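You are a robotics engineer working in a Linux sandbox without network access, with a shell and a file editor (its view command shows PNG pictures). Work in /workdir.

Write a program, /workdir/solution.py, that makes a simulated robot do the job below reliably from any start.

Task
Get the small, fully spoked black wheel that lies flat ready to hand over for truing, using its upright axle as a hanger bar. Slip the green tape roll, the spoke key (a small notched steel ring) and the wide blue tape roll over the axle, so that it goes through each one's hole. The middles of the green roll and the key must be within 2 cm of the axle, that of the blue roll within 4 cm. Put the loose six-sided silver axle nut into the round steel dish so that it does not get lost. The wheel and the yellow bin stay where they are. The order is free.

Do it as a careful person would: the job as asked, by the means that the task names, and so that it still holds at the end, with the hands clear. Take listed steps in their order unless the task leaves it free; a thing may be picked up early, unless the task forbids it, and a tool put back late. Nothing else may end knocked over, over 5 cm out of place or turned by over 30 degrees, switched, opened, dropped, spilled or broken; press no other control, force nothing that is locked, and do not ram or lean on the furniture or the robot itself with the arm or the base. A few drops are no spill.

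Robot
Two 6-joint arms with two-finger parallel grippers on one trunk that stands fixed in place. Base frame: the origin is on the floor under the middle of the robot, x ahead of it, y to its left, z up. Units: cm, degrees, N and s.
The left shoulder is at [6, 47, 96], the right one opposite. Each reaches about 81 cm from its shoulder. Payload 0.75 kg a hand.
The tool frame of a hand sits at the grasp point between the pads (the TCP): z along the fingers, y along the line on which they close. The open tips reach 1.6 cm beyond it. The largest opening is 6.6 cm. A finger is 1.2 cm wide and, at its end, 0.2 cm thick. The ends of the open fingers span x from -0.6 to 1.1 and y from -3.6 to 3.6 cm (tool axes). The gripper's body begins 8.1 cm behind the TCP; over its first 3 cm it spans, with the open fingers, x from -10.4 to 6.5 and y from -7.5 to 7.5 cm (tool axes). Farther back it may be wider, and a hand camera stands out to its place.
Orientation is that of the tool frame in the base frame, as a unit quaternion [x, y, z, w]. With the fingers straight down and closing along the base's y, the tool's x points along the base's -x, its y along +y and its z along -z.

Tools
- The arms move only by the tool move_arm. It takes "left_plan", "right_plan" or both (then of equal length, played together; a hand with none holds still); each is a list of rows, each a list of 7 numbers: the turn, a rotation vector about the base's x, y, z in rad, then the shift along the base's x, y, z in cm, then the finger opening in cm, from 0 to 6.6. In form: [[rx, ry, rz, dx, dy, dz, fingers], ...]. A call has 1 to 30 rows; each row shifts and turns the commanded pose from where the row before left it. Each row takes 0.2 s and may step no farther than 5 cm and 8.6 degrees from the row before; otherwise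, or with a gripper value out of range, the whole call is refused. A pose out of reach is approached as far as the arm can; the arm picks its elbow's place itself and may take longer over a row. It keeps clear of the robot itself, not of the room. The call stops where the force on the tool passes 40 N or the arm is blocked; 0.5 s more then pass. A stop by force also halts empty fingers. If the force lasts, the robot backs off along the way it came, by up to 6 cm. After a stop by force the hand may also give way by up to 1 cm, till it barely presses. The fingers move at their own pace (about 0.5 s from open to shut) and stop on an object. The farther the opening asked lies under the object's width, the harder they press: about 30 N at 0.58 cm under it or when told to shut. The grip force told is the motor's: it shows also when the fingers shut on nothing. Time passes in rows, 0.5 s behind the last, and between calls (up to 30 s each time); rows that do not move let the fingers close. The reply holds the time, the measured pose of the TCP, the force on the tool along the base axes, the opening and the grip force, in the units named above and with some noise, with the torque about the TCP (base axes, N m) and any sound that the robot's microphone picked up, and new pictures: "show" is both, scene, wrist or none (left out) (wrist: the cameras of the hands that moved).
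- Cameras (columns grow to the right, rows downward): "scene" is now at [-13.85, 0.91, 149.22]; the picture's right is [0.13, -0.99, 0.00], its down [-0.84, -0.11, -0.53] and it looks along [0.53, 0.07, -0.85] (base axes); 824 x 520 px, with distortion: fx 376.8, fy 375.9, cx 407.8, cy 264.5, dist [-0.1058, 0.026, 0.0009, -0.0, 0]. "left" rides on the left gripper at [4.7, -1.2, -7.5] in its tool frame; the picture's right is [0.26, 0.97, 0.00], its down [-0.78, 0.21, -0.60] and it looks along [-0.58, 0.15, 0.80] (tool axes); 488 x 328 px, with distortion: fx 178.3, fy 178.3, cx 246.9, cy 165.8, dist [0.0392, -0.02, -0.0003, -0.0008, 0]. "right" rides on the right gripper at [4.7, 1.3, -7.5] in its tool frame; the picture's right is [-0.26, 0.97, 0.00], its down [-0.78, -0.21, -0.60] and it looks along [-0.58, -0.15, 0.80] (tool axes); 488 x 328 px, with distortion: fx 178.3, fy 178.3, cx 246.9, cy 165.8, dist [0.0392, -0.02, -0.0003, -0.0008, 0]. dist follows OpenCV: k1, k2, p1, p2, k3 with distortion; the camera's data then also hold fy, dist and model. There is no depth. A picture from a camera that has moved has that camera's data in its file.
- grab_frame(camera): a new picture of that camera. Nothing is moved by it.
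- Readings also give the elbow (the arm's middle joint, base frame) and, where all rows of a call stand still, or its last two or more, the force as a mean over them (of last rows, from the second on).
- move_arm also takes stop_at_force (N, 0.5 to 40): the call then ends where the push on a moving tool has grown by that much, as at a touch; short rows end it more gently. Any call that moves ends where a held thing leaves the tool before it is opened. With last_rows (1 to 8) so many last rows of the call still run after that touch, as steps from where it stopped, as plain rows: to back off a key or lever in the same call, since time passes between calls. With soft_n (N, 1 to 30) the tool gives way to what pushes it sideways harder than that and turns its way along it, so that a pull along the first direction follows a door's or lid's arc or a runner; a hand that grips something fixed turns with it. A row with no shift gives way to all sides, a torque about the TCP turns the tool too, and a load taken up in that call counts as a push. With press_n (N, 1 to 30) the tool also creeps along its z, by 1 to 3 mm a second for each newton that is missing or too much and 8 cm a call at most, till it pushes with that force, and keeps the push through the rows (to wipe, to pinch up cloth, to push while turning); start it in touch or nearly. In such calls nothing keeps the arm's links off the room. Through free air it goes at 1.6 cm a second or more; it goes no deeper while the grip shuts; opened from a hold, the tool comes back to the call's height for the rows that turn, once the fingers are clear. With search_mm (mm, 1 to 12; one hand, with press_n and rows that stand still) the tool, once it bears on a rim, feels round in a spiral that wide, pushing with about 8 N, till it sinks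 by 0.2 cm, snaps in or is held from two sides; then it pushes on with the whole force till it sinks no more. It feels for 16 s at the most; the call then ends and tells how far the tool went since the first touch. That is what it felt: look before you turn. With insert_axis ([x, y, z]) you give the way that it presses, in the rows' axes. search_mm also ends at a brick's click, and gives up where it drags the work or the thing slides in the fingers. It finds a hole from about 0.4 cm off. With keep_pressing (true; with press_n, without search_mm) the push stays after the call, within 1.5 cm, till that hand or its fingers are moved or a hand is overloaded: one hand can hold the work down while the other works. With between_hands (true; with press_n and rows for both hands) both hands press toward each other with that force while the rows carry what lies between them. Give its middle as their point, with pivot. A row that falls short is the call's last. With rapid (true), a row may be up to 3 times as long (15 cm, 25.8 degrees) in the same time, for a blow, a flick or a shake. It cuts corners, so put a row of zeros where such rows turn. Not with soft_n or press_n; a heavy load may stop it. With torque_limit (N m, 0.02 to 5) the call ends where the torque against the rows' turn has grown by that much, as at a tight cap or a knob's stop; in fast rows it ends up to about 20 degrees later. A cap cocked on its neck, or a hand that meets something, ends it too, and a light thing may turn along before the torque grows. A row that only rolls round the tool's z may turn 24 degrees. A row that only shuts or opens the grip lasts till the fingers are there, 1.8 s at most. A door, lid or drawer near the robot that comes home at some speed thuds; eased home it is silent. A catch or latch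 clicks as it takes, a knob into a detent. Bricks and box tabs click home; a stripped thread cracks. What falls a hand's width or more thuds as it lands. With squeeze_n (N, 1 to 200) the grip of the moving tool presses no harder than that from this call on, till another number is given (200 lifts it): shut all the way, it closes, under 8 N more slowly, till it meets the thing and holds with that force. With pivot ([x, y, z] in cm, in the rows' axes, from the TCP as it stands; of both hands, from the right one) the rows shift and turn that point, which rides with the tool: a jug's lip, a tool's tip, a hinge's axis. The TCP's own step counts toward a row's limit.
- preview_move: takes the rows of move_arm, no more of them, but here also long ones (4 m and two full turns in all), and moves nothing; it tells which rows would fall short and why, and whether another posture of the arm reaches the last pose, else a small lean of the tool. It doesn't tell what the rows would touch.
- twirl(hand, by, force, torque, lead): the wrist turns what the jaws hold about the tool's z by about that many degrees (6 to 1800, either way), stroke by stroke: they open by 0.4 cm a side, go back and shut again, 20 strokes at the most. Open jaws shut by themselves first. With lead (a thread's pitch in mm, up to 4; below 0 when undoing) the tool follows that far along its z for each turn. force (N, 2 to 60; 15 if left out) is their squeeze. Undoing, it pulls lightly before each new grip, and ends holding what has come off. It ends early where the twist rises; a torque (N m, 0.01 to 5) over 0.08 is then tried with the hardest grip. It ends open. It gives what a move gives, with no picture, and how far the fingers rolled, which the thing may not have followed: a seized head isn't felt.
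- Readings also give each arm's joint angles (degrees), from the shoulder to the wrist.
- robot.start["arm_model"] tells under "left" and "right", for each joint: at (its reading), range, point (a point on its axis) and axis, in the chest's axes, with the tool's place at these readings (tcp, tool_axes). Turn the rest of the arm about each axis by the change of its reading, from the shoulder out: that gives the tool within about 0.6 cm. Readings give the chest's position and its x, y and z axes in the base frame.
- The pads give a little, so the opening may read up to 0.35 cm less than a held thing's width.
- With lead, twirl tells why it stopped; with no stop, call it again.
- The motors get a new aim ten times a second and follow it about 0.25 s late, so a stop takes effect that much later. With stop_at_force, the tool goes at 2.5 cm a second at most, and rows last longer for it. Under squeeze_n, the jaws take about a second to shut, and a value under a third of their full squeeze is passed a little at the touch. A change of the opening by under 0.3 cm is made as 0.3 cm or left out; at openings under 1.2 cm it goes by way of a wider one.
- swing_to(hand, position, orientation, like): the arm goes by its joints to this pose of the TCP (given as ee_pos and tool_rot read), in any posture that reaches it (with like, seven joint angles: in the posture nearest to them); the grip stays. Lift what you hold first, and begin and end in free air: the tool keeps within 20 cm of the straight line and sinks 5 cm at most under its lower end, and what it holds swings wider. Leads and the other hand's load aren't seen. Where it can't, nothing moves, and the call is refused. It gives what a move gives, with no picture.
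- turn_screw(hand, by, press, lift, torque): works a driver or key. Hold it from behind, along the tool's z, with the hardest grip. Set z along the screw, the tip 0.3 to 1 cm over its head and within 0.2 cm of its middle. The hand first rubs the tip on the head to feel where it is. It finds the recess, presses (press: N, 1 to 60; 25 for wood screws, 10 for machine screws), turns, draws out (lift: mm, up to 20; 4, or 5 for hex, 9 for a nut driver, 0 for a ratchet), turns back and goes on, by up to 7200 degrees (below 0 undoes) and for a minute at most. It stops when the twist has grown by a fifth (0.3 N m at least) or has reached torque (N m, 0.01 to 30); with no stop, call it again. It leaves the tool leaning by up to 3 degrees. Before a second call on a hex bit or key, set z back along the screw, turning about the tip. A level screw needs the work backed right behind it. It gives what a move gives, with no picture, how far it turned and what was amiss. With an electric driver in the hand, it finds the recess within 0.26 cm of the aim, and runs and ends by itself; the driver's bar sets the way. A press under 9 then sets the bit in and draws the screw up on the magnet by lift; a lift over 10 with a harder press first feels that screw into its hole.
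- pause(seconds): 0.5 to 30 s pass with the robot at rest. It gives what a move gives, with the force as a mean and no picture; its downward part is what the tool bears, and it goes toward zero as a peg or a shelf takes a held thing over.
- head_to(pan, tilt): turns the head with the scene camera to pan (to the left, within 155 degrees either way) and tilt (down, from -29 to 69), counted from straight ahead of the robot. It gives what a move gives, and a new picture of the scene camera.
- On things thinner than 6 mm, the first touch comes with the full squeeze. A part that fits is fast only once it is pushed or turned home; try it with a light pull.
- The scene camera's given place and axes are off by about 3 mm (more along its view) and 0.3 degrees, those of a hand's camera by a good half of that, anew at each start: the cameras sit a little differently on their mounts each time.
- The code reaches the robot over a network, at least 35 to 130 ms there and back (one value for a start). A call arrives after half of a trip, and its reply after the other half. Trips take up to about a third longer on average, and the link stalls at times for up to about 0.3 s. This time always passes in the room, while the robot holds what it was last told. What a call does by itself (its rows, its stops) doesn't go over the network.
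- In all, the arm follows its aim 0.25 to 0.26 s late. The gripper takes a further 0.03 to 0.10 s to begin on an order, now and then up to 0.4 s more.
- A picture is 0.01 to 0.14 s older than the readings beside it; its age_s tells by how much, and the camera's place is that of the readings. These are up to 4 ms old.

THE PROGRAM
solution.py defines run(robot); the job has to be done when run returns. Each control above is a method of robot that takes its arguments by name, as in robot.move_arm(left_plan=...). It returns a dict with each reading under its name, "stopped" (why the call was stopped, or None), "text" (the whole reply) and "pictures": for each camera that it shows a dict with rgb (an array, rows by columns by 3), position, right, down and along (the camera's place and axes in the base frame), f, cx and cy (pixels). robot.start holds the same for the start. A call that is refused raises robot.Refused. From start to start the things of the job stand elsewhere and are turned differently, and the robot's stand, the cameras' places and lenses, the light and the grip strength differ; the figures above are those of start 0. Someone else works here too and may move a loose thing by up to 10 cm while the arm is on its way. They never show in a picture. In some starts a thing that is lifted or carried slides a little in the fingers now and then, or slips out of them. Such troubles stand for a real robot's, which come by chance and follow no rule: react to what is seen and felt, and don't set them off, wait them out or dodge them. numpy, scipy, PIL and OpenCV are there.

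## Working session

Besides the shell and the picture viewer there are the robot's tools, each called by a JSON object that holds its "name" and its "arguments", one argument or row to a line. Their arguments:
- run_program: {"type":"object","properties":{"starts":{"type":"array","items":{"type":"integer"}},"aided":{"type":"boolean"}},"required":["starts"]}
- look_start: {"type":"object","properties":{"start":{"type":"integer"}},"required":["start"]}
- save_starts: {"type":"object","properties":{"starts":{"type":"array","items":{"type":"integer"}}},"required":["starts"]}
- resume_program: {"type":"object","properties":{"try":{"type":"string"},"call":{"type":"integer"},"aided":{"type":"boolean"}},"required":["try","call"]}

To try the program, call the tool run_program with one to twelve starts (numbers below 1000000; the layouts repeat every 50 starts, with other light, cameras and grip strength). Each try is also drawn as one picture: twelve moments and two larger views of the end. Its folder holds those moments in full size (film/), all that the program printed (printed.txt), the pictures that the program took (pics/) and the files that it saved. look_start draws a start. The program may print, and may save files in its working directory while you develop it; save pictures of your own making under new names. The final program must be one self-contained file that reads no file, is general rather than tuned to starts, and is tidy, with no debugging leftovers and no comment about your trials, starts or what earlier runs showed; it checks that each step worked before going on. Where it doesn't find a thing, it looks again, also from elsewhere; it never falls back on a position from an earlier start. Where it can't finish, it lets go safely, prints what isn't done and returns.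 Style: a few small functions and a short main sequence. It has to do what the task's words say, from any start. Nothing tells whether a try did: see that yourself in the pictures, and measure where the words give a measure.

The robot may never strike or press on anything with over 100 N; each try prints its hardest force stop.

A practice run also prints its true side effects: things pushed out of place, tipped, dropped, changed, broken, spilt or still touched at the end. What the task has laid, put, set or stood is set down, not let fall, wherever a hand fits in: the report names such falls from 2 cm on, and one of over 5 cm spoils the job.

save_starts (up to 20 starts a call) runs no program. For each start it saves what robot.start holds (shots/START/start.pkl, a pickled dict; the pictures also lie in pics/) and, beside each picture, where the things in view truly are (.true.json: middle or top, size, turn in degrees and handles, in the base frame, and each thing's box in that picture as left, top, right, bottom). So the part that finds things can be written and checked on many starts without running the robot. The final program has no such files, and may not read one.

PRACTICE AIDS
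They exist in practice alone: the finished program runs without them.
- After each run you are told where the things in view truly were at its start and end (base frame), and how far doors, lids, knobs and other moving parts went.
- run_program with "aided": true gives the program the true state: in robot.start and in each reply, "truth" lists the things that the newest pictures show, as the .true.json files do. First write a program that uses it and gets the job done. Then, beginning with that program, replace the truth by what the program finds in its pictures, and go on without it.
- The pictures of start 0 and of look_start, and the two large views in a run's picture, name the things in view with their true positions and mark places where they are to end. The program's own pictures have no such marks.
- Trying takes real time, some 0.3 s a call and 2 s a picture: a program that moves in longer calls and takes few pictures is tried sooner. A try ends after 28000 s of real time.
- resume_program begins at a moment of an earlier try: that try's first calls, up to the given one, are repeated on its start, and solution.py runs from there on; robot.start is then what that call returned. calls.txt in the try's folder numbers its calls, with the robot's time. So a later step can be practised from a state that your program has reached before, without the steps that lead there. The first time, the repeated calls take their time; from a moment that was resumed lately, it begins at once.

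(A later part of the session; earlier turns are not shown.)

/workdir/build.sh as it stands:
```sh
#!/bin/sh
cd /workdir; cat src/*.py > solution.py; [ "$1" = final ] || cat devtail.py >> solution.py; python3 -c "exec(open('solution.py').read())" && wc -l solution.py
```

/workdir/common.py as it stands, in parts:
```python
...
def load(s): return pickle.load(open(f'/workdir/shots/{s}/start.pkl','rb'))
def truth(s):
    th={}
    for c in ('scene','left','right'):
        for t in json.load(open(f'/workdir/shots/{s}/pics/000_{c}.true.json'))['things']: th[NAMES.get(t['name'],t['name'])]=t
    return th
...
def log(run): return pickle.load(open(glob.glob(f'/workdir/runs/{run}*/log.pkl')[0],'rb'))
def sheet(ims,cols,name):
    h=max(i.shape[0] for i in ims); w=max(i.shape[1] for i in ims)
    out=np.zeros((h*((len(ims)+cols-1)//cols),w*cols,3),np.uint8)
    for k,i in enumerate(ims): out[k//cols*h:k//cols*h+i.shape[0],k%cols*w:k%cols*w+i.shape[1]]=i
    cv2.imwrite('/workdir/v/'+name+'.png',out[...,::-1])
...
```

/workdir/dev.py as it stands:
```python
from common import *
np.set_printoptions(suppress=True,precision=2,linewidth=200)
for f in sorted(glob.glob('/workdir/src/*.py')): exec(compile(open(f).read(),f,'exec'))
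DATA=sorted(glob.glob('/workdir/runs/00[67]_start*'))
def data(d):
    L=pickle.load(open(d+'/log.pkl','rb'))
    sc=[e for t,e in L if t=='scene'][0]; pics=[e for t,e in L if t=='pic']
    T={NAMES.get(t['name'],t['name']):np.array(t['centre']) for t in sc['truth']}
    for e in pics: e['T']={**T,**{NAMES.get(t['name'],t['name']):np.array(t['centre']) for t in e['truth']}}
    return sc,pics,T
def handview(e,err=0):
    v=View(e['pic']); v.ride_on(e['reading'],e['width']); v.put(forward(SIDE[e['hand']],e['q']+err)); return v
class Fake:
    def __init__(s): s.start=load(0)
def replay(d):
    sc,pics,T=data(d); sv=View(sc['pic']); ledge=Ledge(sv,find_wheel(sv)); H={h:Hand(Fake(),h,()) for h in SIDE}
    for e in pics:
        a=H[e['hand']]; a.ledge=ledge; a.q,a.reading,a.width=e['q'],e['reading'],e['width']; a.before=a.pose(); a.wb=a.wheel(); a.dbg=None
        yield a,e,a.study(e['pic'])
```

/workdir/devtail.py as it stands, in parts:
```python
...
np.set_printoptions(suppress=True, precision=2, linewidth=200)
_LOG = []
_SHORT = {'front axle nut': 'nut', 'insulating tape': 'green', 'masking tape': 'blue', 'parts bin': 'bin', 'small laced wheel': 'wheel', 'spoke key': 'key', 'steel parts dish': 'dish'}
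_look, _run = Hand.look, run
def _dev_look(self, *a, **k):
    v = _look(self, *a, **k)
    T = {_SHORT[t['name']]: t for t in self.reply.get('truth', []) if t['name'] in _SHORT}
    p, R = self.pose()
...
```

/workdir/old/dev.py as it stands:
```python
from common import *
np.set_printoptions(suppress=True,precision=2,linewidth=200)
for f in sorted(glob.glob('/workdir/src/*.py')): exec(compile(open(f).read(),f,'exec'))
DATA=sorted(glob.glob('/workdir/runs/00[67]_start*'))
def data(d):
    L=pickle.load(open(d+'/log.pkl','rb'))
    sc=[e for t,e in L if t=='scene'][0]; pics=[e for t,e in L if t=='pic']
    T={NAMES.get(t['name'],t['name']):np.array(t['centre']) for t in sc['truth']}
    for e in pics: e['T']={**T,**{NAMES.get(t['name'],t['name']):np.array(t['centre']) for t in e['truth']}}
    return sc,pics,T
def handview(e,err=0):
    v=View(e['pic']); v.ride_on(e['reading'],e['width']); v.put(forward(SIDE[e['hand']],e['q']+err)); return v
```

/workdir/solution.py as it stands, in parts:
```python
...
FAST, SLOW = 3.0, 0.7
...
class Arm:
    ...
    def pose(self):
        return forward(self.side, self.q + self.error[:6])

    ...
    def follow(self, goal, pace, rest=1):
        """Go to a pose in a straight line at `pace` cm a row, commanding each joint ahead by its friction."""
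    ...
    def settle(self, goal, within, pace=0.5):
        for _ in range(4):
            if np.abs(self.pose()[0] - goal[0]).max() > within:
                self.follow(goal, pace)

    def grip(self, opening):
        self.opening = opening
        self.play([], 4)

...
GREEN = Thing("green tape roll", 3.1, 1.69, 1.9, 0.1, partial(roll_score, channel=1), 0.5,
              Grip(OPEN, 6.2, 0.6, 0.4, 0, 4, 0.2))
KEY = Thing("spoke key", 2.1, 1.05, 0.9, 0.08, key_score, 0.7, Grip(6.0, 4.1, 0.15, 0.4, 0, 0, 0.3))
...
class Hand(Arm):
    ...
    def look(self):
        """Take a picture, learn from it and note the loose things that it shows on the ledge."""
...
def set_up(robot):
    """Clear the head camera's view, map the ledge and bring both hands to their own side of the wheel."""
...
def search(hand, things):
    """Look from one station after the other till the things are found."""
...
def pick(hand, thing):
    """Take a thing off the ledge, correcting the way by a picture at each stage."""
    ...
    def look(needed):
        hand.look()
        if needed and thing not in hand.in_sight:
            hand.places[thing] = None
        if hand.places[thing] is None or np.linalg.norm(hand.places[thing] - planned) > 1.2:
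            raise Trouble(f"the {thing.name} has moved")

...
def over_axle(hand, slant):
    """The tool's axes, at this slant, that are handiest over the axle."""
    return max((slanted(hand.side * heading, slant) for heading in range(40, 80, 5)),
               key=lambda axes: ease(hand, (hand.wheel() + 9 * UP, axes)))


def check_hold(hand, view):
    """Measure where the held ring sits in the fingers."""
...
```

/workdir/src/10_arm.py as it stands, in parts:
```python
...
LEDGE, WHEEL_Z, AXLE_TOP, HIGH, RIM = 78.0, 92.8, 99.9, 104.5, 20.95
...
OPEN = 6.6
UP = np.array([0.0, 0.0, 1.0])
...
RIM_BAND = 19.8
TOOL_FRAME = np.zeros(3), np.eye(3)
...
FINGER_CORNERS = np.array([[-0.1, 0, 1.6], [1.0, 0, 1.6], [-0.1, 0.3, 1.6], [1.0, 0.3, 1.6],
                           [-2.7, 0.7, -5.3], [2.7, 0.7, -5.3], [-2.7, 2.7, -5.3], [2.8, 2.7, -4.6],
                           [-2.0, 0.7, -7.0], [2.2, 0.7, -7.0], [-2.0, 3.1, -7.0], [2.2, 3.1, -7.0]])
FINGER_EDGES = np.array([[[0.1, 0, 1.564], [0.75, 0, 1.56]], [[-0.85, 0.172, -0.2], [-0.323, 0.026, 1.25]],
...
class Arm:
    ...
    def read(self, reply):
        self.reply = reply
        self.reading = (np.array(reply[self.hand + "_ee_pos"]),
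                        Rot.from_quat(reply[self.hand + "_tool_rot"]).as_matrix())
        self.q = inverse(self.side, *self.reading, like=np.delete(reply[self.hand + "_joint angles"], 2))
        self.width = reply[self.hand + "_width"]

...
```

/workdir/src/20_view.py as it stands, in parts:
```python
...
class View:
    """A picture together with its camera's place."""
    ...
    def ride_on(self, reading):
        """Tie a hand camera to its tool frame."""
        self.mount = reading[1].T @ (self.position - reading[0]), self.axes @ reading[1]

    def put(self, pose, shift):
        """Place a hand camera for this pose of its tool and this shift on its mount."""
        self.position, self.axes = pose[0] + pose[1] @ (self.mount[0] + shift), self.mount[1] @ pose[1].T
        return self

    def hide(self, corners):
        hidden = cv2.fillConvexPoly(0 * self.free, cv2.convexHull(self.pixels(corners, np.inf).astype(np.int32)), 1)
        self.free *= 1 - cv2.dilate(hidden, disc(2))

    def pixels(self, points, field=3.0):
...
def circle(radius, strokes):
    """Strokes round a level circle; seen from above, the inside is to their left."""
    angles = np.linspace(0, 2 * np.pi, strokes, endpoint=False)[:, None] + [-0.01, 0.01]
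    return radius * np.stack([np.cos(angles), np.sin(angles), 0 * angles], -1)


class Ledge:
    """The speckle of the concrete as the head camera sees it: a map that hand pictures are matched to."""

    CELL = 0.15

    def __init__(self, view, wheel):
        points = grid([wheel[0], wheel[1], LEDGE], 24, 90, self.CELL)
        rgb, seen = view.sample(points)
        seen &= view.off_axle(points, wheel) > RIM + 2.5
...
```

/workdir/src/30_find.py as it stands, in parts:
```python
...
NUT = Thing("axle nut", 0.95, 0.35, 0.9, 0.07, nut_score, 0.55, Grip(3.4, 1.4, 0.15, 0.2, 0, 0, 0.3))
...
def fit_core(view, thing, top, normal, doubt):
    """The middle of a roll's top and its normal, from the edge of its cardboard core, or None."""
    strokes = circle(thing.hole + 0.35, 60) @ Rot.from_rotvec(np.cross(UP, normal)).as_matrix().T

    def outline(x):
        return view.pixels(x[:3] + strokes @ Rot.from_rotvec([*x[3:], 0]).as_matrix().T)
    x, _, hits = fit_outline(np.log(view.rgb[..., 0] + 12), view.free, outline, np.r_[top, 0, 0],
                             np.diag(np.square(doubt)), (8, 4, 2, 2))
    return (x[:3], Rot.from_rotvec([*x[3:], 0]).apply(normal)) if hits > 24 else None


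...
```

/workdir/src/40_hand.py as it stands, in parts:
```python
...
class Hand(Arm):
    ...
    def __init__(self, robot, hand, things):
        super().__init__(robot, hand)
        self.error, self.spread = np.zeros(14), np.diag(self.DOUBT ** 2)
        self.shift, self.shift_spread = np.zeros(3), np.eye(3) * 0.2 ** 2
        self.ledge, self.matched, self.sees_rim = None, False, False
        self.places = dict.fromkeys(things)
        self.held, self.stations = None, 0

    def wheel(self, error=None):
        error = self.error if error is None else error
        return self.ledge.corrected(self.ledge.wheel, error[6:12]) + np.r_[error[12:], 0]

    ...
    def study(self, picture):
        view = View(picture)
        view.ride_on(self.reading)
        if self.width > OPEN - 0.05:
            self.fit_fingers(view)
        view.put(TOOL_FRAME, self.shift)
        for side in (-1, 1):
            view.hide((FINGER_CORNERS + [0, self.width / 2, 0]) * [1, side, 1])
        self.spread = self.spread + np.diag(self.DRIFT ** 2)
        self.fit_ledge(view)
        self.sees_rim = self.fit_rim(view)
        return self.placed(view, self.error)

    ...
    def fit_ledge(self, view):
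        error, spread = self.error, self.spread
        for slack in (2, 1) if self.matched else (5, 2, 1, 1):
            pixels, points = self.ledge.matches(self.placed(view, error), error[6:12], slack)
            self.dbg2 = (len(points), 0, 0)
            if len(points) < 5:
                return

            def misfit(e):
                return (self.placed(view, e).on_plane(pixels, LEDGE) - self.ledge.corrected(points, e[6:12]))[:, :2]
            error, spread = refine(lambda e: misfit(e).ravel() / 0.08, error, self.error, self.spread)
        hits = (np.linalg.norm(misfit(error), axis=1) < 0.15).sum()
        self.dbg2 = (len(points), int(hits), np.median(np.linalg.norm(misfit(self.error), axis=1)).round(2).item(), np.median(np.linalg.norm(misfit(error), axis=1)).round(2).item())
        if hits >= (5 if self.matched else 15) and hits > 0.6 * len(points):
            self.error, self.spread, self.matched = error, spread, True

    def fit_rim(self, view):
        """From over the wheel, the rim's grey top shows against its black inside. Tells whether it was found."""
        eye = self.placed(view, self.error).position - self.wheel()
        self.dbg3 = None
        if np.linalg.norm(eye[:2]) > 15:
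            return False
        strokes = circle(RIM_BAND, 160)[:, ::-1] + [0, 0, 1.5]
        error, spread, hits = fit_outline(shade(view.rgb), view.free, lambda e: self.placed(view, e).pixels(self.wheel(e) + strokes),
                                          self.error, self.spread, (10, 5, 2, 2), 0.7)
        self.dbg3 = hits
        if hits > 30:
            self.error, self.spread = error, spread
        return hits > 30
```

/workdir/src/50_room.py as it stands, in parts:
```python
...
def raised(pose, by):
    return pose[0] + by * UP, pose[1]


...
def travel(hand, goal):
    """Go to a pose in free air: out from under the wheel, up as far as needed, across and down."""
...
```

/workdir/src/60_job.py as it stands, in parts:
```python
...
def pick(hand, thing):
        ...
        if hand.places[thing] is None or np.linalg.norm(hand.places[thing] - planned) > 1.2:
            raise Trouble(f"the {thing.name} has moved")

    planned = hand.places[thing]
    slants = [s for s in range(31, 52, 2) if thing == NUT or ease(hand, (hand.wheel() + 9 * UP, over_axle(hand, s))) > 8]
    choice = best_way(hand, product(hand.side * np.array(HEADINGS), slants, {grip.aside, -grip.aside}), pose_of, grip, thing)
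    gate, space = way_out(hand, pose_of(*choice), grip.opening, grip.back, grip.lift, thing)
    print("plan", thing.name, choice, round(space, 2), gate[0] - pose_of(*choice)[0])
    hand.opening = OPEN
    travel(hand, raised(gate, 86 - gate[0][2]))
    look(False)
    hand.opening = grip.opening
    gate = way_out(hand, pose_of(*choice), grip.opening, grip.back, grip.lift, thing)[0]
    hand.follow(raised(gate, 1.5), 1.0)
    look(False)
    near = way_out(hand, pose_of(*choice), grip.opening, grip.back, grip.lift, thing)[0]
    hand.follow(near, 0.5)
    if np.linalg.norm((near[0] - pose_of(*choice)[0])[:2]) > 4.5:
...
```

```bash
cd /workdir && cat >> dev.py <<'E'
def looks(run):
    return pickle.load(open(glob.glob(f'/workdir/runs/{run}')[0]+'/log.pkl','rb'))[1]
def lview(e):
    v=View(e['pic']); v.ride_on(e['reading']); v.position,v.axes=e['cam']; v.free=np.unpackbits(e['free']).reshape(v.free.shape).astype(np.float32); return v
def draw(e):
    v=lview(e); im=(v.rgb*(.6+.4*v.free[...,None])*1.15).clip(0,255).astype(np.uint8).copy(); W=e['wheel']
    for P in (W+circle(RIM_BAND,60)[:,0]+[0,0,1.5],np.r_[W[:2],AXLE_TOP]+circle(.45,8)[:,0]):
        for p in v.pixels(P): cv2.circle(im,tuple(p.round().astype(int)),0,(255,0,0),1)
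    return im
E
cat > show.py <<'E'
from dev import *
import sys
ims=[]
for a in sys.argv[1:]:
    r,ks=a.split(':'); r=r.replace('.','_start'); L=looks(r.zfill(len(r)+3-len(r.split('_')[0])))
    for k in ks.split(','):
        for i in (range(int(k.split('-')[0]),min(len(L),int(k.split('-')[1])+1)) if '-' in k[1:] else [int(k)]):
            im=draw(L[i]); cv2.putText(im,f'{r} {i}',(4,14),0,.45,(255,255,0)); ims.append(im)
sheet(ims,3 if len(ims)!=4 else 2,'a')
E
python3 show.py 8.1:1,7,8 8.4:6,7,8; cat runs/008_start1/printed.txt | head -4; ls runs/008_start1
```

```text
  look 0 r t=14 tcp-W [ -3.16 -38.35  97.32] w 6.6 F 7 ledge (77, 68, 0.68, 0.04) rim None {'green': [3.3, -36.8, 79.9], 'blue': [0.0, -47.3, 80.5], 'key': [2.3, -21.9, 78.9]}
       true W [45. -5.] {'green': ([3.3, -36.8, 78.9], 0), 'key': ([2.3, -21.8, 78.4], 0), 'blue': ([0.0, -47.3, 79.2], 0)}
  look 1 r t=20 tcp-W [ -3.98  -9.36 106.11] w 6.6 F 15 ledge (13, 13, 1.63, 0.04) rim 64 {}
       true W [45. -5.] {'green': ([3.3, -36.8, 78.9], 0), 'key': ([2.3, -21.8, 78.4], 0), 'blue': ([0.0, -47.3, 79.2], 0)}
calls.txt
film
film.png
log.pkl
pics
printed.txt
solution.py
```

View /workdir/v/a.png

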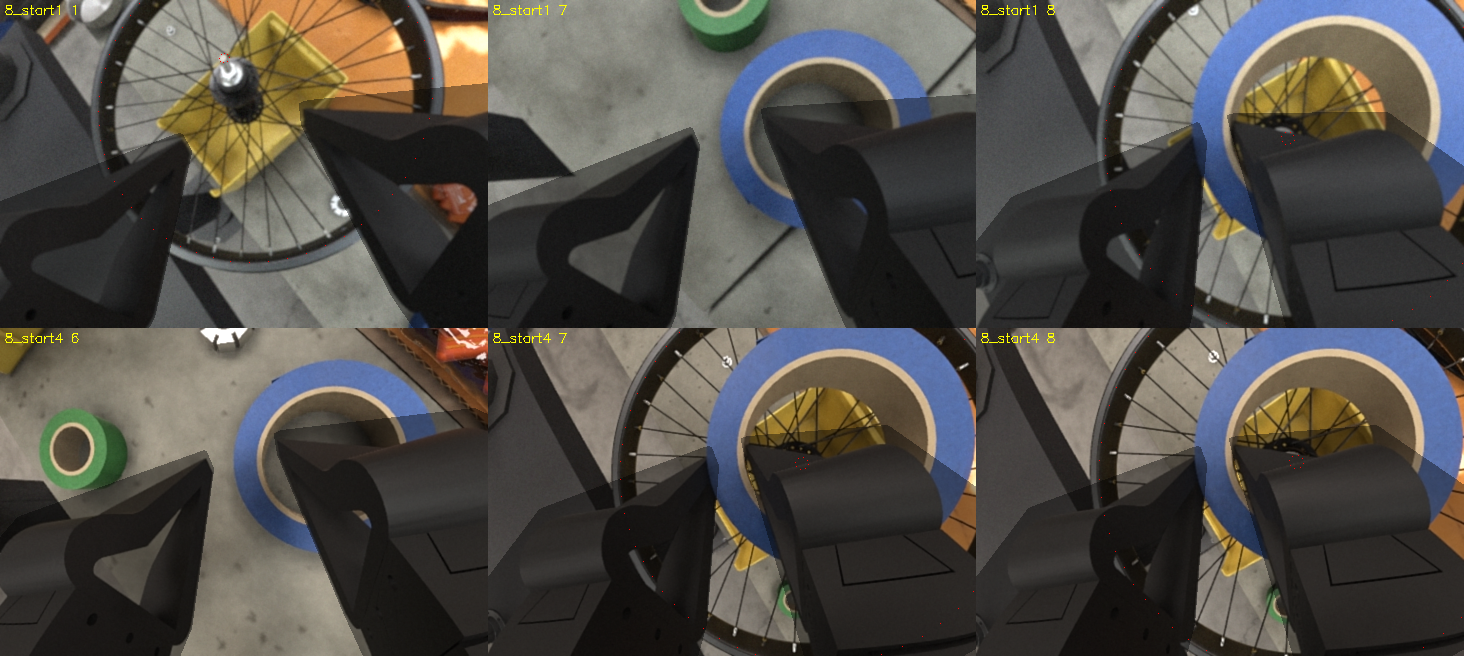

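```bash
cd /workdir && python3 - <<'E'
s=open('src/10_arm.py').read()
s=s.replace("""[-2.7, 0.7, -5.3], [2.7, 0.7, -5.3], [-2.7, 2.7, -5.3], [2.8, 2.7, -4.6],
                           [-2.0, 0.7, -7.0], [2.2, 0.7, -7.0], [-2.0, 3.1, -7.0], [2.2, 3.1, -7.0]])""","""[-2.7, 0.7, -5.3], [2.0, 0.7, -5.0], [-2.7, 2.7, -5.3], [2.2, 2.7, -4.6],
                           [-2.0, 0.7, -7.0], [2.0, 0.7, -7.0], [-2.0, 3.1, -7.0], [2.0, 3.1, -7.0]])""")
open('src/10_arm.py','w').write(s)
s=open('src/40_hand.py').read()
s=s.replace("""        self.spread = self.spread + np.diag(self.DRIFT ** 2)
        self.fit_ledge(view)
        self.sees_rim = self.fit_rim(view)
""","""        free = view.free.copy()
        if self.held:
            ring = self.held.top + tilted(circle(self.held.thing.radius + 0.2, 16)[:, 0], self.held.normal)
            view.hide(np.r_[ring, ring - self.held.thing.height * self.held.normal])
        self.spread = self.spread + np.diag(self.DRIFT ** 2)
        self.fit_ledge(view)
        self.sees_rim = self.fit_rim(view)
        view.free = free
""")
s=s.replace("self.ledge, self.matched, self.sees_rim = None, False, False","self.ledge, self.matched, self.sees_rim = None, 0, False")
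s=s.replace("(2, 1) if self.matched else (5, 2, 1, 1)","(2, 1) if self.matched > 2 else (5, 2, 1, 1)").replace("(5 if self.matched else 15)","(5 if self.matched > 2 else 10)").replace("error, spread, True","error, spread, self.matched + 1")
s=s.replace("""        if hits > 30:
            self.error, self.spread = error, spread
        return hits > 30""","""        if hits < (15 if self.held else 30):
            return False
        self.error, self.spread = error, spread
        return True""")
open('src/40_hand.py','w').write(s)
s=open('src/20_view.py').read()
s=s.replace('''class Ledge:''','''def tilted(points, normal):
    """Level points, leant so that they lie across this normal."""
    axis = np.cross(UP, normal)
    return points @ Rot.from_rotvec(axis / np.sinc(np.arccos(np.clip(normal[2], -1, 1)) / np.pi)).as_matrix().T


class Ledge:''')
open('src/20_view.py','w').write(s)
s=open('src/30_find.py').read()
s=s.replace("circle(thing.hole + 0.35, 60) @ Rot.from_rotvec(np.cross(UP, normal)).as_matrix().T","tilted(circle(thing.hole + 0.355, 60), normal)")
open('src/30_find.py','w').write(s)
s=open('src/60_job.py').read()
s=s.replace("    hand.opening = OPEN\n    travel(hand, raised(gate, 86","    hand.opening = OPEN\n    travel(hand, raised(gate, 86")
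open('src/60_job.py','w').write(s)
s=open('devtail.py').read()
s=s.replace("_LOG = []\n","""_LOG = []
_dbg, _print = open('dbg.txt', 'w'), print
def print(*a):
    _print(*a, file=_dbg, flush=True)
    if not str(a[0]).startswith((' ', 'plan', 'width', 'hold', '{')): _print(*a)
""",1)
s=s.replace("""    if T:
""","""    if self.held and self.held.thing != NUT:
        print('       held est', p + R @ (self.held.top - self.held.normal * self.held.thing.height / 2) - self.wheel() * [1, 1, 0])
    if T:
""")
open('devtail.py','w').write(s)
E
./build.sh; cat > t0.py <<'E'
from dev import *
ims=[]
for r,k in (('008_start1',1),('008_start1',7),('008_start4',7)):
    e=looks(r)[k]; v=lview(e); v.free[:]=1; v.put(TOOL_FRAME,e['shift'])
    for s in(-1,1): v.hide((FINGER_CORNERS+[0,e['width']/2,0])*[1,s,1])
    im=(v.rgb**.7*5.2).clip(0,255).astype(np.uint8); im[cv2.morphologyEx(v.free,cv2.MORPH_GRADIENT,np.ones((2,2)))>0]=(255,0,0); ims.append(im)
sheet(ims,3,'a')
E
python3 t0.py
```

```text
906 solution.py
```

View /workdir/v/a.png

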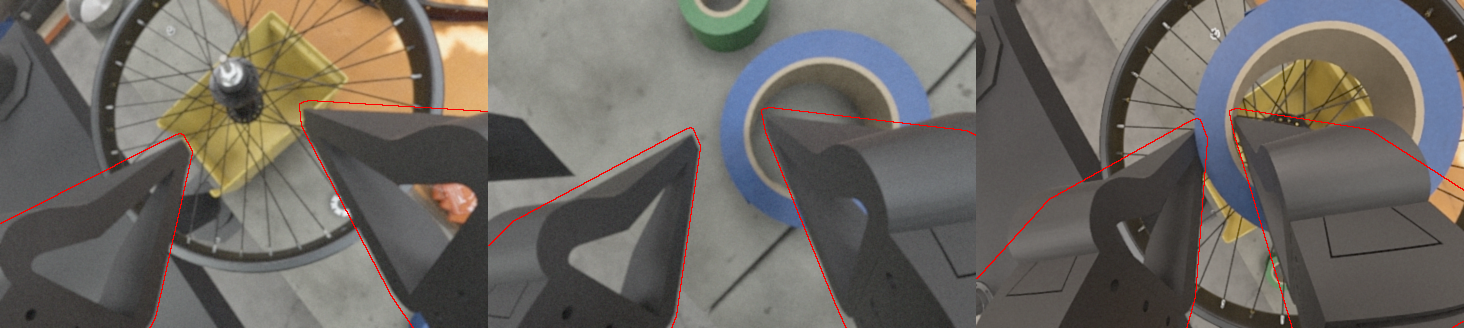

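{"name": "run_program", "arguments": {
  "starts": [1,4],
  "aided": true
}}

```text
start 1: the program ran to its end; ended at 223 s after 135 calls; force stops 0; side effects: none; picture: runs/009_start1/film.png
truly, at the start (base frame, cm): front axle nut middle [45.8, 26.8, 78.4], turned 92.0 degrees; steel parts dish middle [37.2, 46.9, 80.1], turned 76.0 degrees; insulating tape middle [48.3, -41.8, 78.9], turned -12.0 degrees; small laced wheel middle [45.0, -5.0, 92.8], turned -90.0 degrees; spoke key middle [47.3, -26.8, 78.4], turned -75.0 degrees; masking tape middle [45.0, -52.3, 79.2], turned -90.0 degrees; parts bin middle [45.0, -5.0, 84.2], turned -90.0 degrees
truly, at the end (base frame, cm): front axle nut middle [38.6, 45.8, 79.8], turned 120.0 degrees; steel parts dish middle [37.2, 46.9, 80.1], turned 76.0 degrees; insulating tape middle [45.2, -4.6, 97.9], turned -5.0 degrees; small laced wheel middle [45.0, -5.0, 92.8], turned -90.0 degrees; spoke key middle [45.4, -4.6, 99.3], turned -95.0 degrees; masking tape middle [45.2, -5.1, 96.9], turned -70.0 degrees; reflector bag middle [63.2, -41.4, 81.1], turned -90.0 degrees; spanner middle [43.0, -70.0, 78.4], turned -8.0 degrees
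TROUBLE the blue tape roll has moved
set()
set()

start 4: the program ran to its end; ended at 228 s after 135 calls; force stops 0; side effects: none; picture: runs/009_start4/film.png
truly, at the start (base frame, cm): front axle nut middle [53.8, 20.1, 78.4], turned 125.0 degrees; steel parts dish middle [48.6, 48.3, 80.1], turned 100.0 degrees; insulating tape middle [40.9, -25.0, 78.9], turned 11.0 degrees; small laced wheel middle [50.0, -5.0, 92.8], turned -90.0 degrees; spoke key middle [56.1, -25.9, 78.4], turned -132.0 degrees; masking tape middle [53.8, -38.3, 79.2], turned 171.0 degrees; parts bin middle [50.0, -5.0, 84.2], turned -90.0 degrees
truly, at the end (base frame, cm): front axle nut middle [49.3, 47.0, 79.8], turned 119.0 degrees; steel parts dish middle [48.6, 48.3, 80.1], turned 100.0 degrees; insulating tape middle [50.6, -5.3, 97.8], turned 22.0 degrees; small laced wheel middle [50.0, -5.0, 92.8], turned -90.0 degrees; spoke key middle [50.6, -5.2, 99.3], turned -147.0 degrees; masking tape middle [50.2, -5.0, 96.9], turned -180.0 degrees; reflector bag middle [68.3, -41.4, 81.1], turned -90.0 degrees; spanner middle [48.0, -70.0, 78.4], turned -8.0 degrees
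TROUBLE the blue tape roll has moved
set()
set()
```

```bash
cd /workdir && sed -n '/width/,$p' runs/009_start4/dbg.txt | sed "s/true W \[[^]]*\]/T/; s/ledge //" | cut -c1-190
```

```text
width 1.77 [ 0.02  0.08 -0.08]
  look 9 r t=60 tcp-W [  4.15  -1.88 104.99] w 1.71 F 24 (0, 0, 0) rim 35 {'green': [-9.4, -20.0, 79.9]}
       held est [ -0.1   -0.05 104.24]
       T {'green': ([-9.1, -20.0, 78.9], 0), 'key': ([6.1, -20.9, 78.4], 0), 'blue': ([0.0, -0.1, 104.4], 5)}
hold 0.88 (array([-0.19,  0.1 , -0.11]), array([-0.02, -0.07,  1.  ]))
  look 10 r t=63 tcp-W [  4.38  -1.68 102.91] w 1.71 F 5 (0, 0, 0) rim 51 {'green': [-9.2, -19.9, 79.9]}
       held est [  0.16  -0.   102.16]
       T {'green': ([-9.1, -20.0, 78.9], 0), 'key': ([6.1, -20.9, 78.4], 0), 'blue': ([0.1, 0.0, 102.4], 4)}
hold 0.88 (array([ 0.  , -0.03, -0.01]), array([-0.  , -0.06,  1.  ]))
  look 11 r t=73 tcp-W [ 4.1  -1.54 98.74] w 1.71 F 6 (0, 0, 0) rim 34 {'green': [-9.5, -19.8, 79.9]}
       held est [-0.15  0.16 97.98]
       T {'green': ([-9.1, -20.0, 78.9], 0), 'key': ([6.1, -20.9, 78.4], 0), 'blue': ([0.1, 0.0, 98.0], 4)}
  look 12 r t=79 tcp-W [  4.46  -1.58 106.3 ] w 6.6 F 30 (0, 0, 0) rim 66 {'key': [5.9, -20.7, 78.9], 'green': [-9.3, -19.7, 79.9]}
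       T {'green': ([-9.1, -20.0, 78.9], 0), 'key': ([6.1, -20.9, 78.4], 0), 'blue': ([0.1, 0.0, 96.9], 0)}
plan green tape roll (np.int64(55), 45, 0) 2.42 [-2.29 -3.28  0.2 ]
  look 13 r t=86 tcp-W [-11.87 -23.52  86.31] w 6.6 F 6 (18, 14, 0.1, 0.05) rim None {'key': [5.7, -20.6, 78.9], 'green': [-9.4, -19.7, 79.9]}
       T {'green': ([-9.1, -20.0, 78.9], 0), 'key': ([6.1, -20.9, 78.4], 0), 'blue': ([0.1, 0.0, 96.9], 0)}
  look 14 r t=89 tcp-W [-11.94 -23.44  81.66] w 6.6 F 6 (10, 7, 0.13, 0.1) rim None {'green': [-9.4, -19.7, 79.9]}
       T {'green': ([-9.1, -20.0, 78.9], 0), 'key': ([6.1, -20.9, 78.4], 0), 'blue': ([0.1, 0.0, 96.9], 0)}
  look 15 r t=92 tcp-W [-12.08 -23.51  79.95] w 6.6 F 7 (13, 9, 0.08, 0.08) rim None {'green': [-9.4, -19.7, 79.9]}
       T {'green': ([-9.1, -20.0, 78.9], 0), 'key': ([6.1, -20.9, 78.4], 0), 'blue': ([0.1, 0.0, 96.9], 0)}
  look 16 r t=99 tcp-W [ -9.49 -20.24  80.23] w 6.6 F 12 (5, 3, 0.13, 0.11) rim None {'green': [-9.3, -19.7, 79.9]}
       T {'green': ([-9.1, -20.0, 78.9], 0), 'key': ([6.1, -20.9, 78.4], 0), 'blue': ([0.1, 0.0, 96.9], 0)}
width 5.89 [-0.    0.13  0.12]
  look 17 r t=112 tcp-W [ -0.38  -0.54 104.6 ] w 5.89 F 19 (0, 0, 0) rim 44 {}
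       held est [ -0.1   -0.   103.71]
       T {'green': ([0.1, 0.0, 103.7], 1), 'key': ([6.1, -20.9, 78.4], 0), 'blue': ([0.1, 0.0, 96.9], 0)}
hold 0.87 (array([ 0.01, -0.05,  0.06]), array([0.02, 0.  , 1.  ]))
  look 18 r t=115 tcp-W [ -0.24  -0.58 103.02] w 5.89 F 7 (0, 0, 0) rim 44 {}
       held est [ -0.     0.03 102.09]
       T {'green': ([0.1, 0.0, 102.1], 1), 'key': ([6.1, -20.9, 78.4], 0), 'blue': ([0.1, 0.0, 96.9], 0)}
hold 0.92 (array([ 0.03, -0.03, -0.06]), array([0.02, 0.01, 1.  ]))
  look 19 r t=120 tcp-W [-0.23 -0.65 99.94] w 5.89 F 6 (0, 0, 0) rim 30 {}
       held est [-0.03 -0.05 99.07]
       T {'green': ([0.2, -0.1, 99.0], 0), 'key': ([6.1, -20.9, 78.4], 0), 'blue': ([0.1, 0.0, 96.9], 0)}
  look 20 r t=125 tcp-W [ -0.27  -0.76 105.96] w 6.6 F 9 (0, 0, 0) rim 66 {}
       T {'green': ([0.7, -0.3, 97.8], 22), 'key': ([6.1, -20.9, 78.4], 0), 'blue': ([0.1, 0.0, 96.9], 0)}
plan spoke key (np.int64(85), 41, 0) 1.63 [-0.26 -2.99  0.3 ]
  look 21 r t=131 tcp-W [  5.17 -24.51  85.91] w 6.6 F 6 (9, 4, 0.3, 0.27) rim None {'key': [5.7, -20.9, 78.9]}
       T {'green': ([0.7, -0.3, 97.8], 22), 'key': ([6.1, -20.9, 78.4], 0), 'blue': ([0.1, 0.0, 96.9], 0)}
  look 22 r t=135 tcp-W [  5.62 -24.54  81.15] w 6.01 F 16 (5, 3, 0.13, 0.05) rim None {'key': [5.7, -20.8, 78.9]}
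       T {'green': ([0.7, -0.3, 97.8], 22), 'key': ([6.1, -20.9, 78.4], 0), 'blue': ([0.1, 0.0, 96.9], 0)}
  look 23 r t=138 tcp-W [  5.46 -24.56  79.51] w 6.01 F 6 (0, 0, 0) rim None {'key': [5.7, -20.9, 78.9]}
       T {'green': ([0.7, -0.3, 97.8], 22), 'key': ([6.1, -20.9, 78.4], 0), 'blue': ([0.1, 0.0, 96.9], 0)}
  look 24 r t=141 tcp-W [  5.86 -21.39  79.75] w 6.01 F 14 (2, 0, 0) rim None {'key': [5.7, -20.9, 78.9]}
       T {'green': ([0.7, -0.3, 97.8], 22), 'key': ([6.1, -20.9, 78.4], 0), 'blue': ([0.1, 0.0, 96.9], 0)}
width 3.97 [-0.08  0.09  0.12]
  look 25 r t=154 tcp-W [ -0.29  -0.38 104.18] w 3.97 F 17 (0, 0, 0) rim 45 {}
       held est [ -0.02   0.11 103.16]
       T {'green': ([0.7, -0.3, 97.8], 22), 'key': ([0.0, 0.1, 103.2], 0), 'blue': ([0.1, 0.0, 96.9], 0)}
hold 0.87 (array([ 0.  , -0.08,  0.  ]), array([0., 0., 1.]))
  look 26 r t=156 tcp-W [ -0.37  -0.5  102.5 ] w 3.97 F 7 (0, 0, 0) rim 38 {}
       held est [ -0.17   0.02 101.49]
       T {'green': ([0.7, -0.3, 97.8], 22), 'key': ([0.0, -0.1, 101.6], 0), 'blue': ([0.1, 0.0, 96.9], 0)}
hold 1.1 (array([0.02, 0.04, 0.02]), array([0., 0., 1.]))
  look 27 r t=162 tcp-W [ -0.26  -0.44 100.8 ] w 3.97 F 10 (0, 0, 0) rim 31 {}
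       held est [-0.02  0.1  99.79]
       T {'green': ([0.5, -0.2, 98.5], 0), 'key': ([0.1, 0.0, 99.9], 0), 'blue': ([0.1, 0.0, 96.9], 0)}
  look 28 r t=167 tcp-W [ -0.13  -0.55 106.43] w 6.57 F 9 (0, 0, 0) rim 48 {}
       T {'green': ([0.6, -0.3, 97.8], 22), 'key': ([0.6, -0.2, 99.3], 22), 'blue': ([0.2, 0.0, 96.9], 0)}
  look 29 l t=174 tcp-W [-2.97 38.01 97.28] w 6.6 F 7 (81, 75, 0.63, 0.04) rim None {'dish': [-2.0, 53.1, 82.2], 'nut': [3.6, 25.1, 78.9]}
       T {'nut': ([3.8, 25.1, 78.4], 0), 'dish': ([-1.4, 53.3, 80.1], 0)}
  look 30 l t=182 tcp-W [ -3.01  10.03 105.75] w 6.6 F 8 (20, 20, 0.41, 0.02) rim 60 {}
       T {'nut': ([3.8, 25.1, 78.4], 0), 'dish': ([-1.4, 53.3, 80.1], 0)}
  look 31 l t=187 tcp-W [-1.77 30.17 89.97] w 6.6 F 5 (60, 58, 0.13, 0.04) rim None {'nut': [3.9, 25.3, 78.9]}
       T {'nut': ([3.8, 25.1, 78.4], 0), 'dish': ([-1.4, 53.3, 80.1], 0)}
plan axle nut (np.int64(-65), 37, 0) 3.02 [0.  0.  0.3]
  look 32 l t=192 tcp-W [ 3.53 25.75 86.07] w 6.6 F 7 (38, 35, 0.09, 0.04) rim None {'nut': [4.0, 25.3, 78.9]}
       T {'nut': ([3.8, 25.1, 78.4], 0), 'dish': ([-1.4, 53.3, 80.1], 0)}
  look 33 l t=195 tcp-W [ 3.61 25.97 81.24] w 3.41 F 7 (16, 15, 0.08, 0.04) rim None {'nut': [4.0, 25.3, 78.9]}
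       T {'nut': ([3.8, 25.1, 78.4], 0), 'dish': ([-1.4, 53.3, 80.1], 0)}
  look 34 l t=198 tcp-W [ 3.75 25.99 79.9 ] w 3.41 F 11 (11, 11, 0.06, 0.02) rim None {'nut': [4.0, 25.3, 78.9]}
       T {'nut': ([3.8, 25.1, 78.4], 0), 'dish': ([-1.4, 53.3, 80.1], 0)}
  look 35 l t=200 tcp-W [ 3.68 25.95 79.65] w 3.41 F 12 (10, 10, 0.04, 0.03) rim None {'nut': [4.0, 25.3, 78.9]}
       T {'nut': ([3.8, 25.1, 78.4], 0), 'dish': ([-1.4, 53.3, 80.1], 0)}
width 1.24 [ 0.08 -0.07  0.04]
plan dish (np.int64(-60), 20, 2) 1.96
  look 36 l t=209 tcp-W [-1.04 52.39 89.87] w 1.24 F 10 (62, 57, 0.12, 0.04) rim None {}
       T {'nut': ([-1.0, 52.0, 88.6], 17), 'dish': ([-1.4, 53.3, 80.1], 0)}
set()
plan dish (np.int64(-60), 20, 2) 1.96
  look 37 l t=211 tcp-W [-1.   52.41 89.89] w 1.21 F 8 (64, 57, 0.05, 0.03) rim None {}
       T {'nut': ([-1.0, 52.0, 88.6], 17), 'dish': ([-1.4, 53.3, 80.1], 0)}
set()
  look 38 l t=223 tcp-W [-0.74 52.41 86.89] w 6.6 F 10 (67, 65, 0.07, 0.03) rim None {'dish': [-1.2, 53.3, 82.2], 'nut': [-0.7, 52.1, 78.9]}
       T {'nut': ([-0.7, 52.0, 79.8], 0), 'dish': ([-1.4, 53.3, 80.1], 0)}
```

View /workdir/runs/009_start4/film.png

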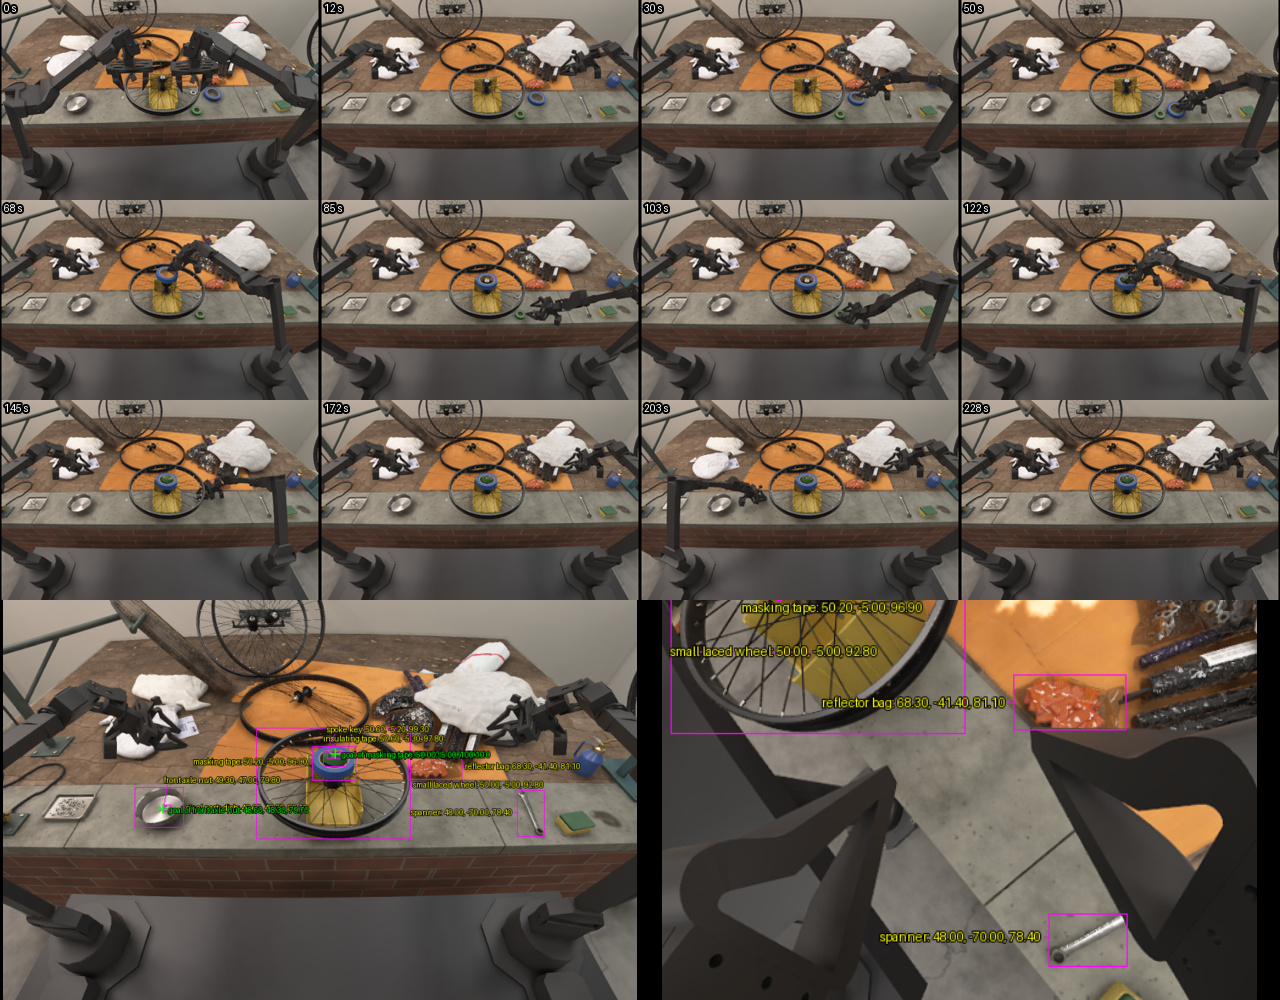

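```bash
cd /workdir
grep -A2 -E "look (1[89]|2[0-9]) " runs/009_start1/dbg.txt | grep true | sed "s/true W \[[^]]*\]/T/" | cut -c1-150; ls runs/009_start4/film; python3 - <<'E'
from dev import *
ims=[]
for r,ks in(('009_start4',(1,12,19,20,27,28)),('009_start1',(1,12,19,20,27,28))):
    L=looks(r)
    for k in ks:
        e=L[k]; v=lview(e); c=v.pixels(np.r_[e['wheel'][:2],98.]).round().astype(int); x0,y0=max(c[0]-60,0),max(c[1]-60,0)
        ims.append(cv2.resize((v.rgb[y0:y0+120,x0:x0+120]**.8*3).clip(0,255).astype(np.uint8),None,fx=3,fy=3,interpolation=cv2.INTER_CUBIC))
sheet(ims,4,'a')
E
```

```text
       T {'green': ([0.0, 0.0, 99.1], 2), 'key': ([2.3, -21.8, 78.4], 0), 'blue': ([0.2, -0.2, 96.9], 1)}
       T {'green': ([0.0, 0.5, 97.9], 22), 'key': ([2.3, -21.8, 78.4], 0), 'blue': ([0.2, -0.1, 96.9], 1)}
       T {'green': ([0.0, 0.5, 97.9], 22), 'key': ([2.3, -21.8, 78.4], 0), 'blue': ([0.2, -0.1, 96.9], 1)}
       T {'green': ([0.0, 0.5, 97.9], 22), 'key': ([2.3, -21.8, 78.4], 0), 'blue': ([0.2, -0.1, 96.9], 1)}
       T {'green': ([0.0, 0.5, 97.9], 22), 'key': ([2.3, -21.8, 78.4], 0), 'blue': ([0.2, -0.1, 96.9], 1)}
       T {'green': ([0.0, 0.5, 97.9], 22), 'key': ([2.3, -21.8, 78.4], 0), 'blue': ([0.2, -0.1, 96.9], 1)}
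       T {'green': ([0.0, 0.5, 97.9], 22), 'key': ([0.4, -0.1, 103.3], 1), 'blue': ([0.2, -0.1, 96.9], 1)}
       T {'green': ([0.0, 0.5, 97.9], 22), 'key': ([0.2, 0.0, 101.2], 2), 'blue': ([0.2, -0.1, 96.9], 1)}
       T {'green': ([0.1, 0.4, 98.1], 3), 'key': ([0.3, 0.4, 99.5], 2), 'blue': ([0.2, -0.1, 96.9], 1)}
       T {'green': ([0.2, 0.4, 97.9], 20), 'key': ([0.4, 0.4, 99.3], 20), 'blue': ([0.2, -0.1, 96.9], 1)}
       T {'nut': ([0.8, 31.8, 78.4], 0), 'dish': ([-7.8, 51.9, 80.1], 0)}
       T {'nut': ([0.8, 31.8, 78.4], 0), 'dish': ([-7.8, 51.9, 80.1], 0)}
00_0s.png
01_12s.png
02_30s.png
03_50s.png
04_68s.png
05_85s.png
06_103s.png
07_122s.png
08_145s.png
09_172s.png
10_203s.png
11_228s.png
```

View /workdir/v/a.png

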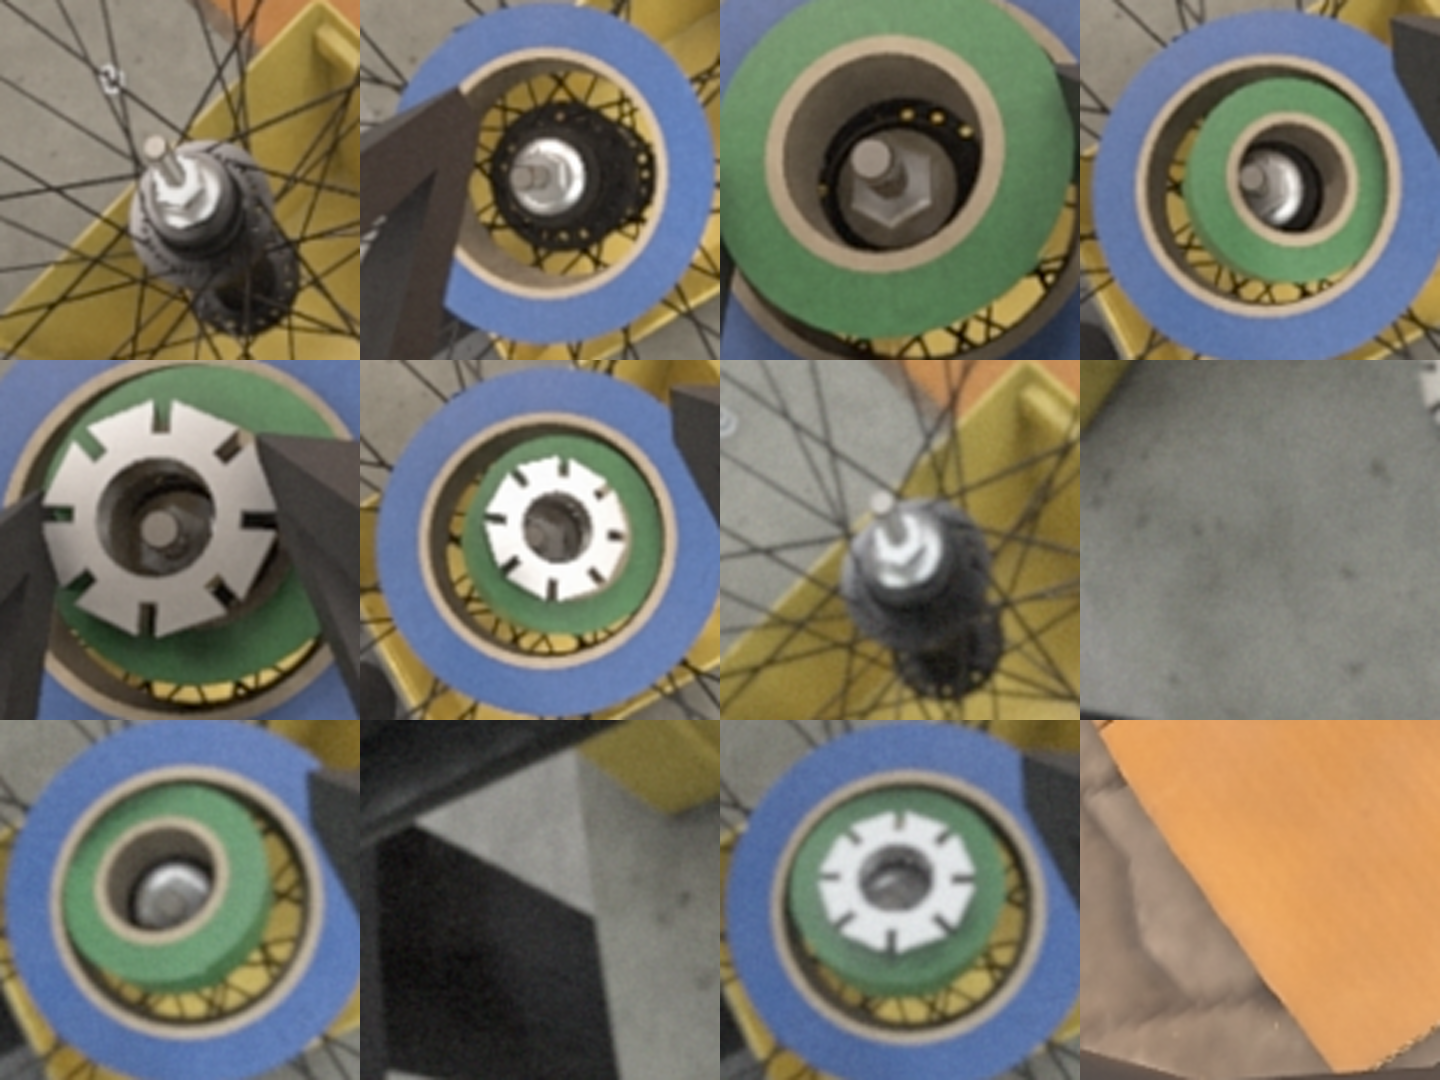

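```bash
cd /workdir && cat > exp1.py <<'E'
def _run(robot):
    left, right = set_up(robot); hand = right
    W = right.ledge.wheel
    for thing in ((GREEN, KEY) if abs(W[0] - 45) < 2 else (KEY, GREEN)):
        for _ in range(3):
            try:
                search(hand, [thing] + list(hand.places)); pick(hand, thing); break
            except Trouble as t: print(t)
        axes = over_axle(hand, hand.held.slant)
        def pose_at(underside): return np.r_[hand.wheel()[:2], underside + thing.height] - axes @ hand.held.top, axes
        travel(hand, pose_at(AXLE_TOP + 3))
        for underside in (AXLE_TOP + 1.5, AXLE_TOP + 0.6):
            check_hold(hand, hand.look()); hand.follow(pose_at(underside), 0.5)
        first = len(hand.places) == 3
        for z in ((98.3, 97.8, 97.4, 97.0, 96.6, 96.2) if thing == GREEN else (98.6, 98.2, 97.8, 97.4, 97.0)) if first else (99.2, 98.8, 98.4):
            hand.follow(pose_at(z), 0.3); hand.settle(pose_at(z), 0.2) if z > 98.1 else None; print(' z', z); hand.look()
        hand.held = None
        hand.grip(min(OPEN, hand.width + 1.2)); hand.look()
        hand.follow(raised(hand.pose(), 106 - hand.pose()[0][2]), SLOW); hand.opening = OPEN; hand.look(); del hand.places[thing]
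E
./build.sh; cat exp1.py >> solution.py; python3 - <<'E'
import cv2
im=cv2.imread('/workdir/start0/pics/000_scene.png'); cv2.imwrite('/workdir/v/a.png',cv2.resize(im[40:260,200:760],None,fx=2.5,fy=2.5,interpolation=cv2.INTER_CUBIC))
E
```

```text
906 solution.py
```

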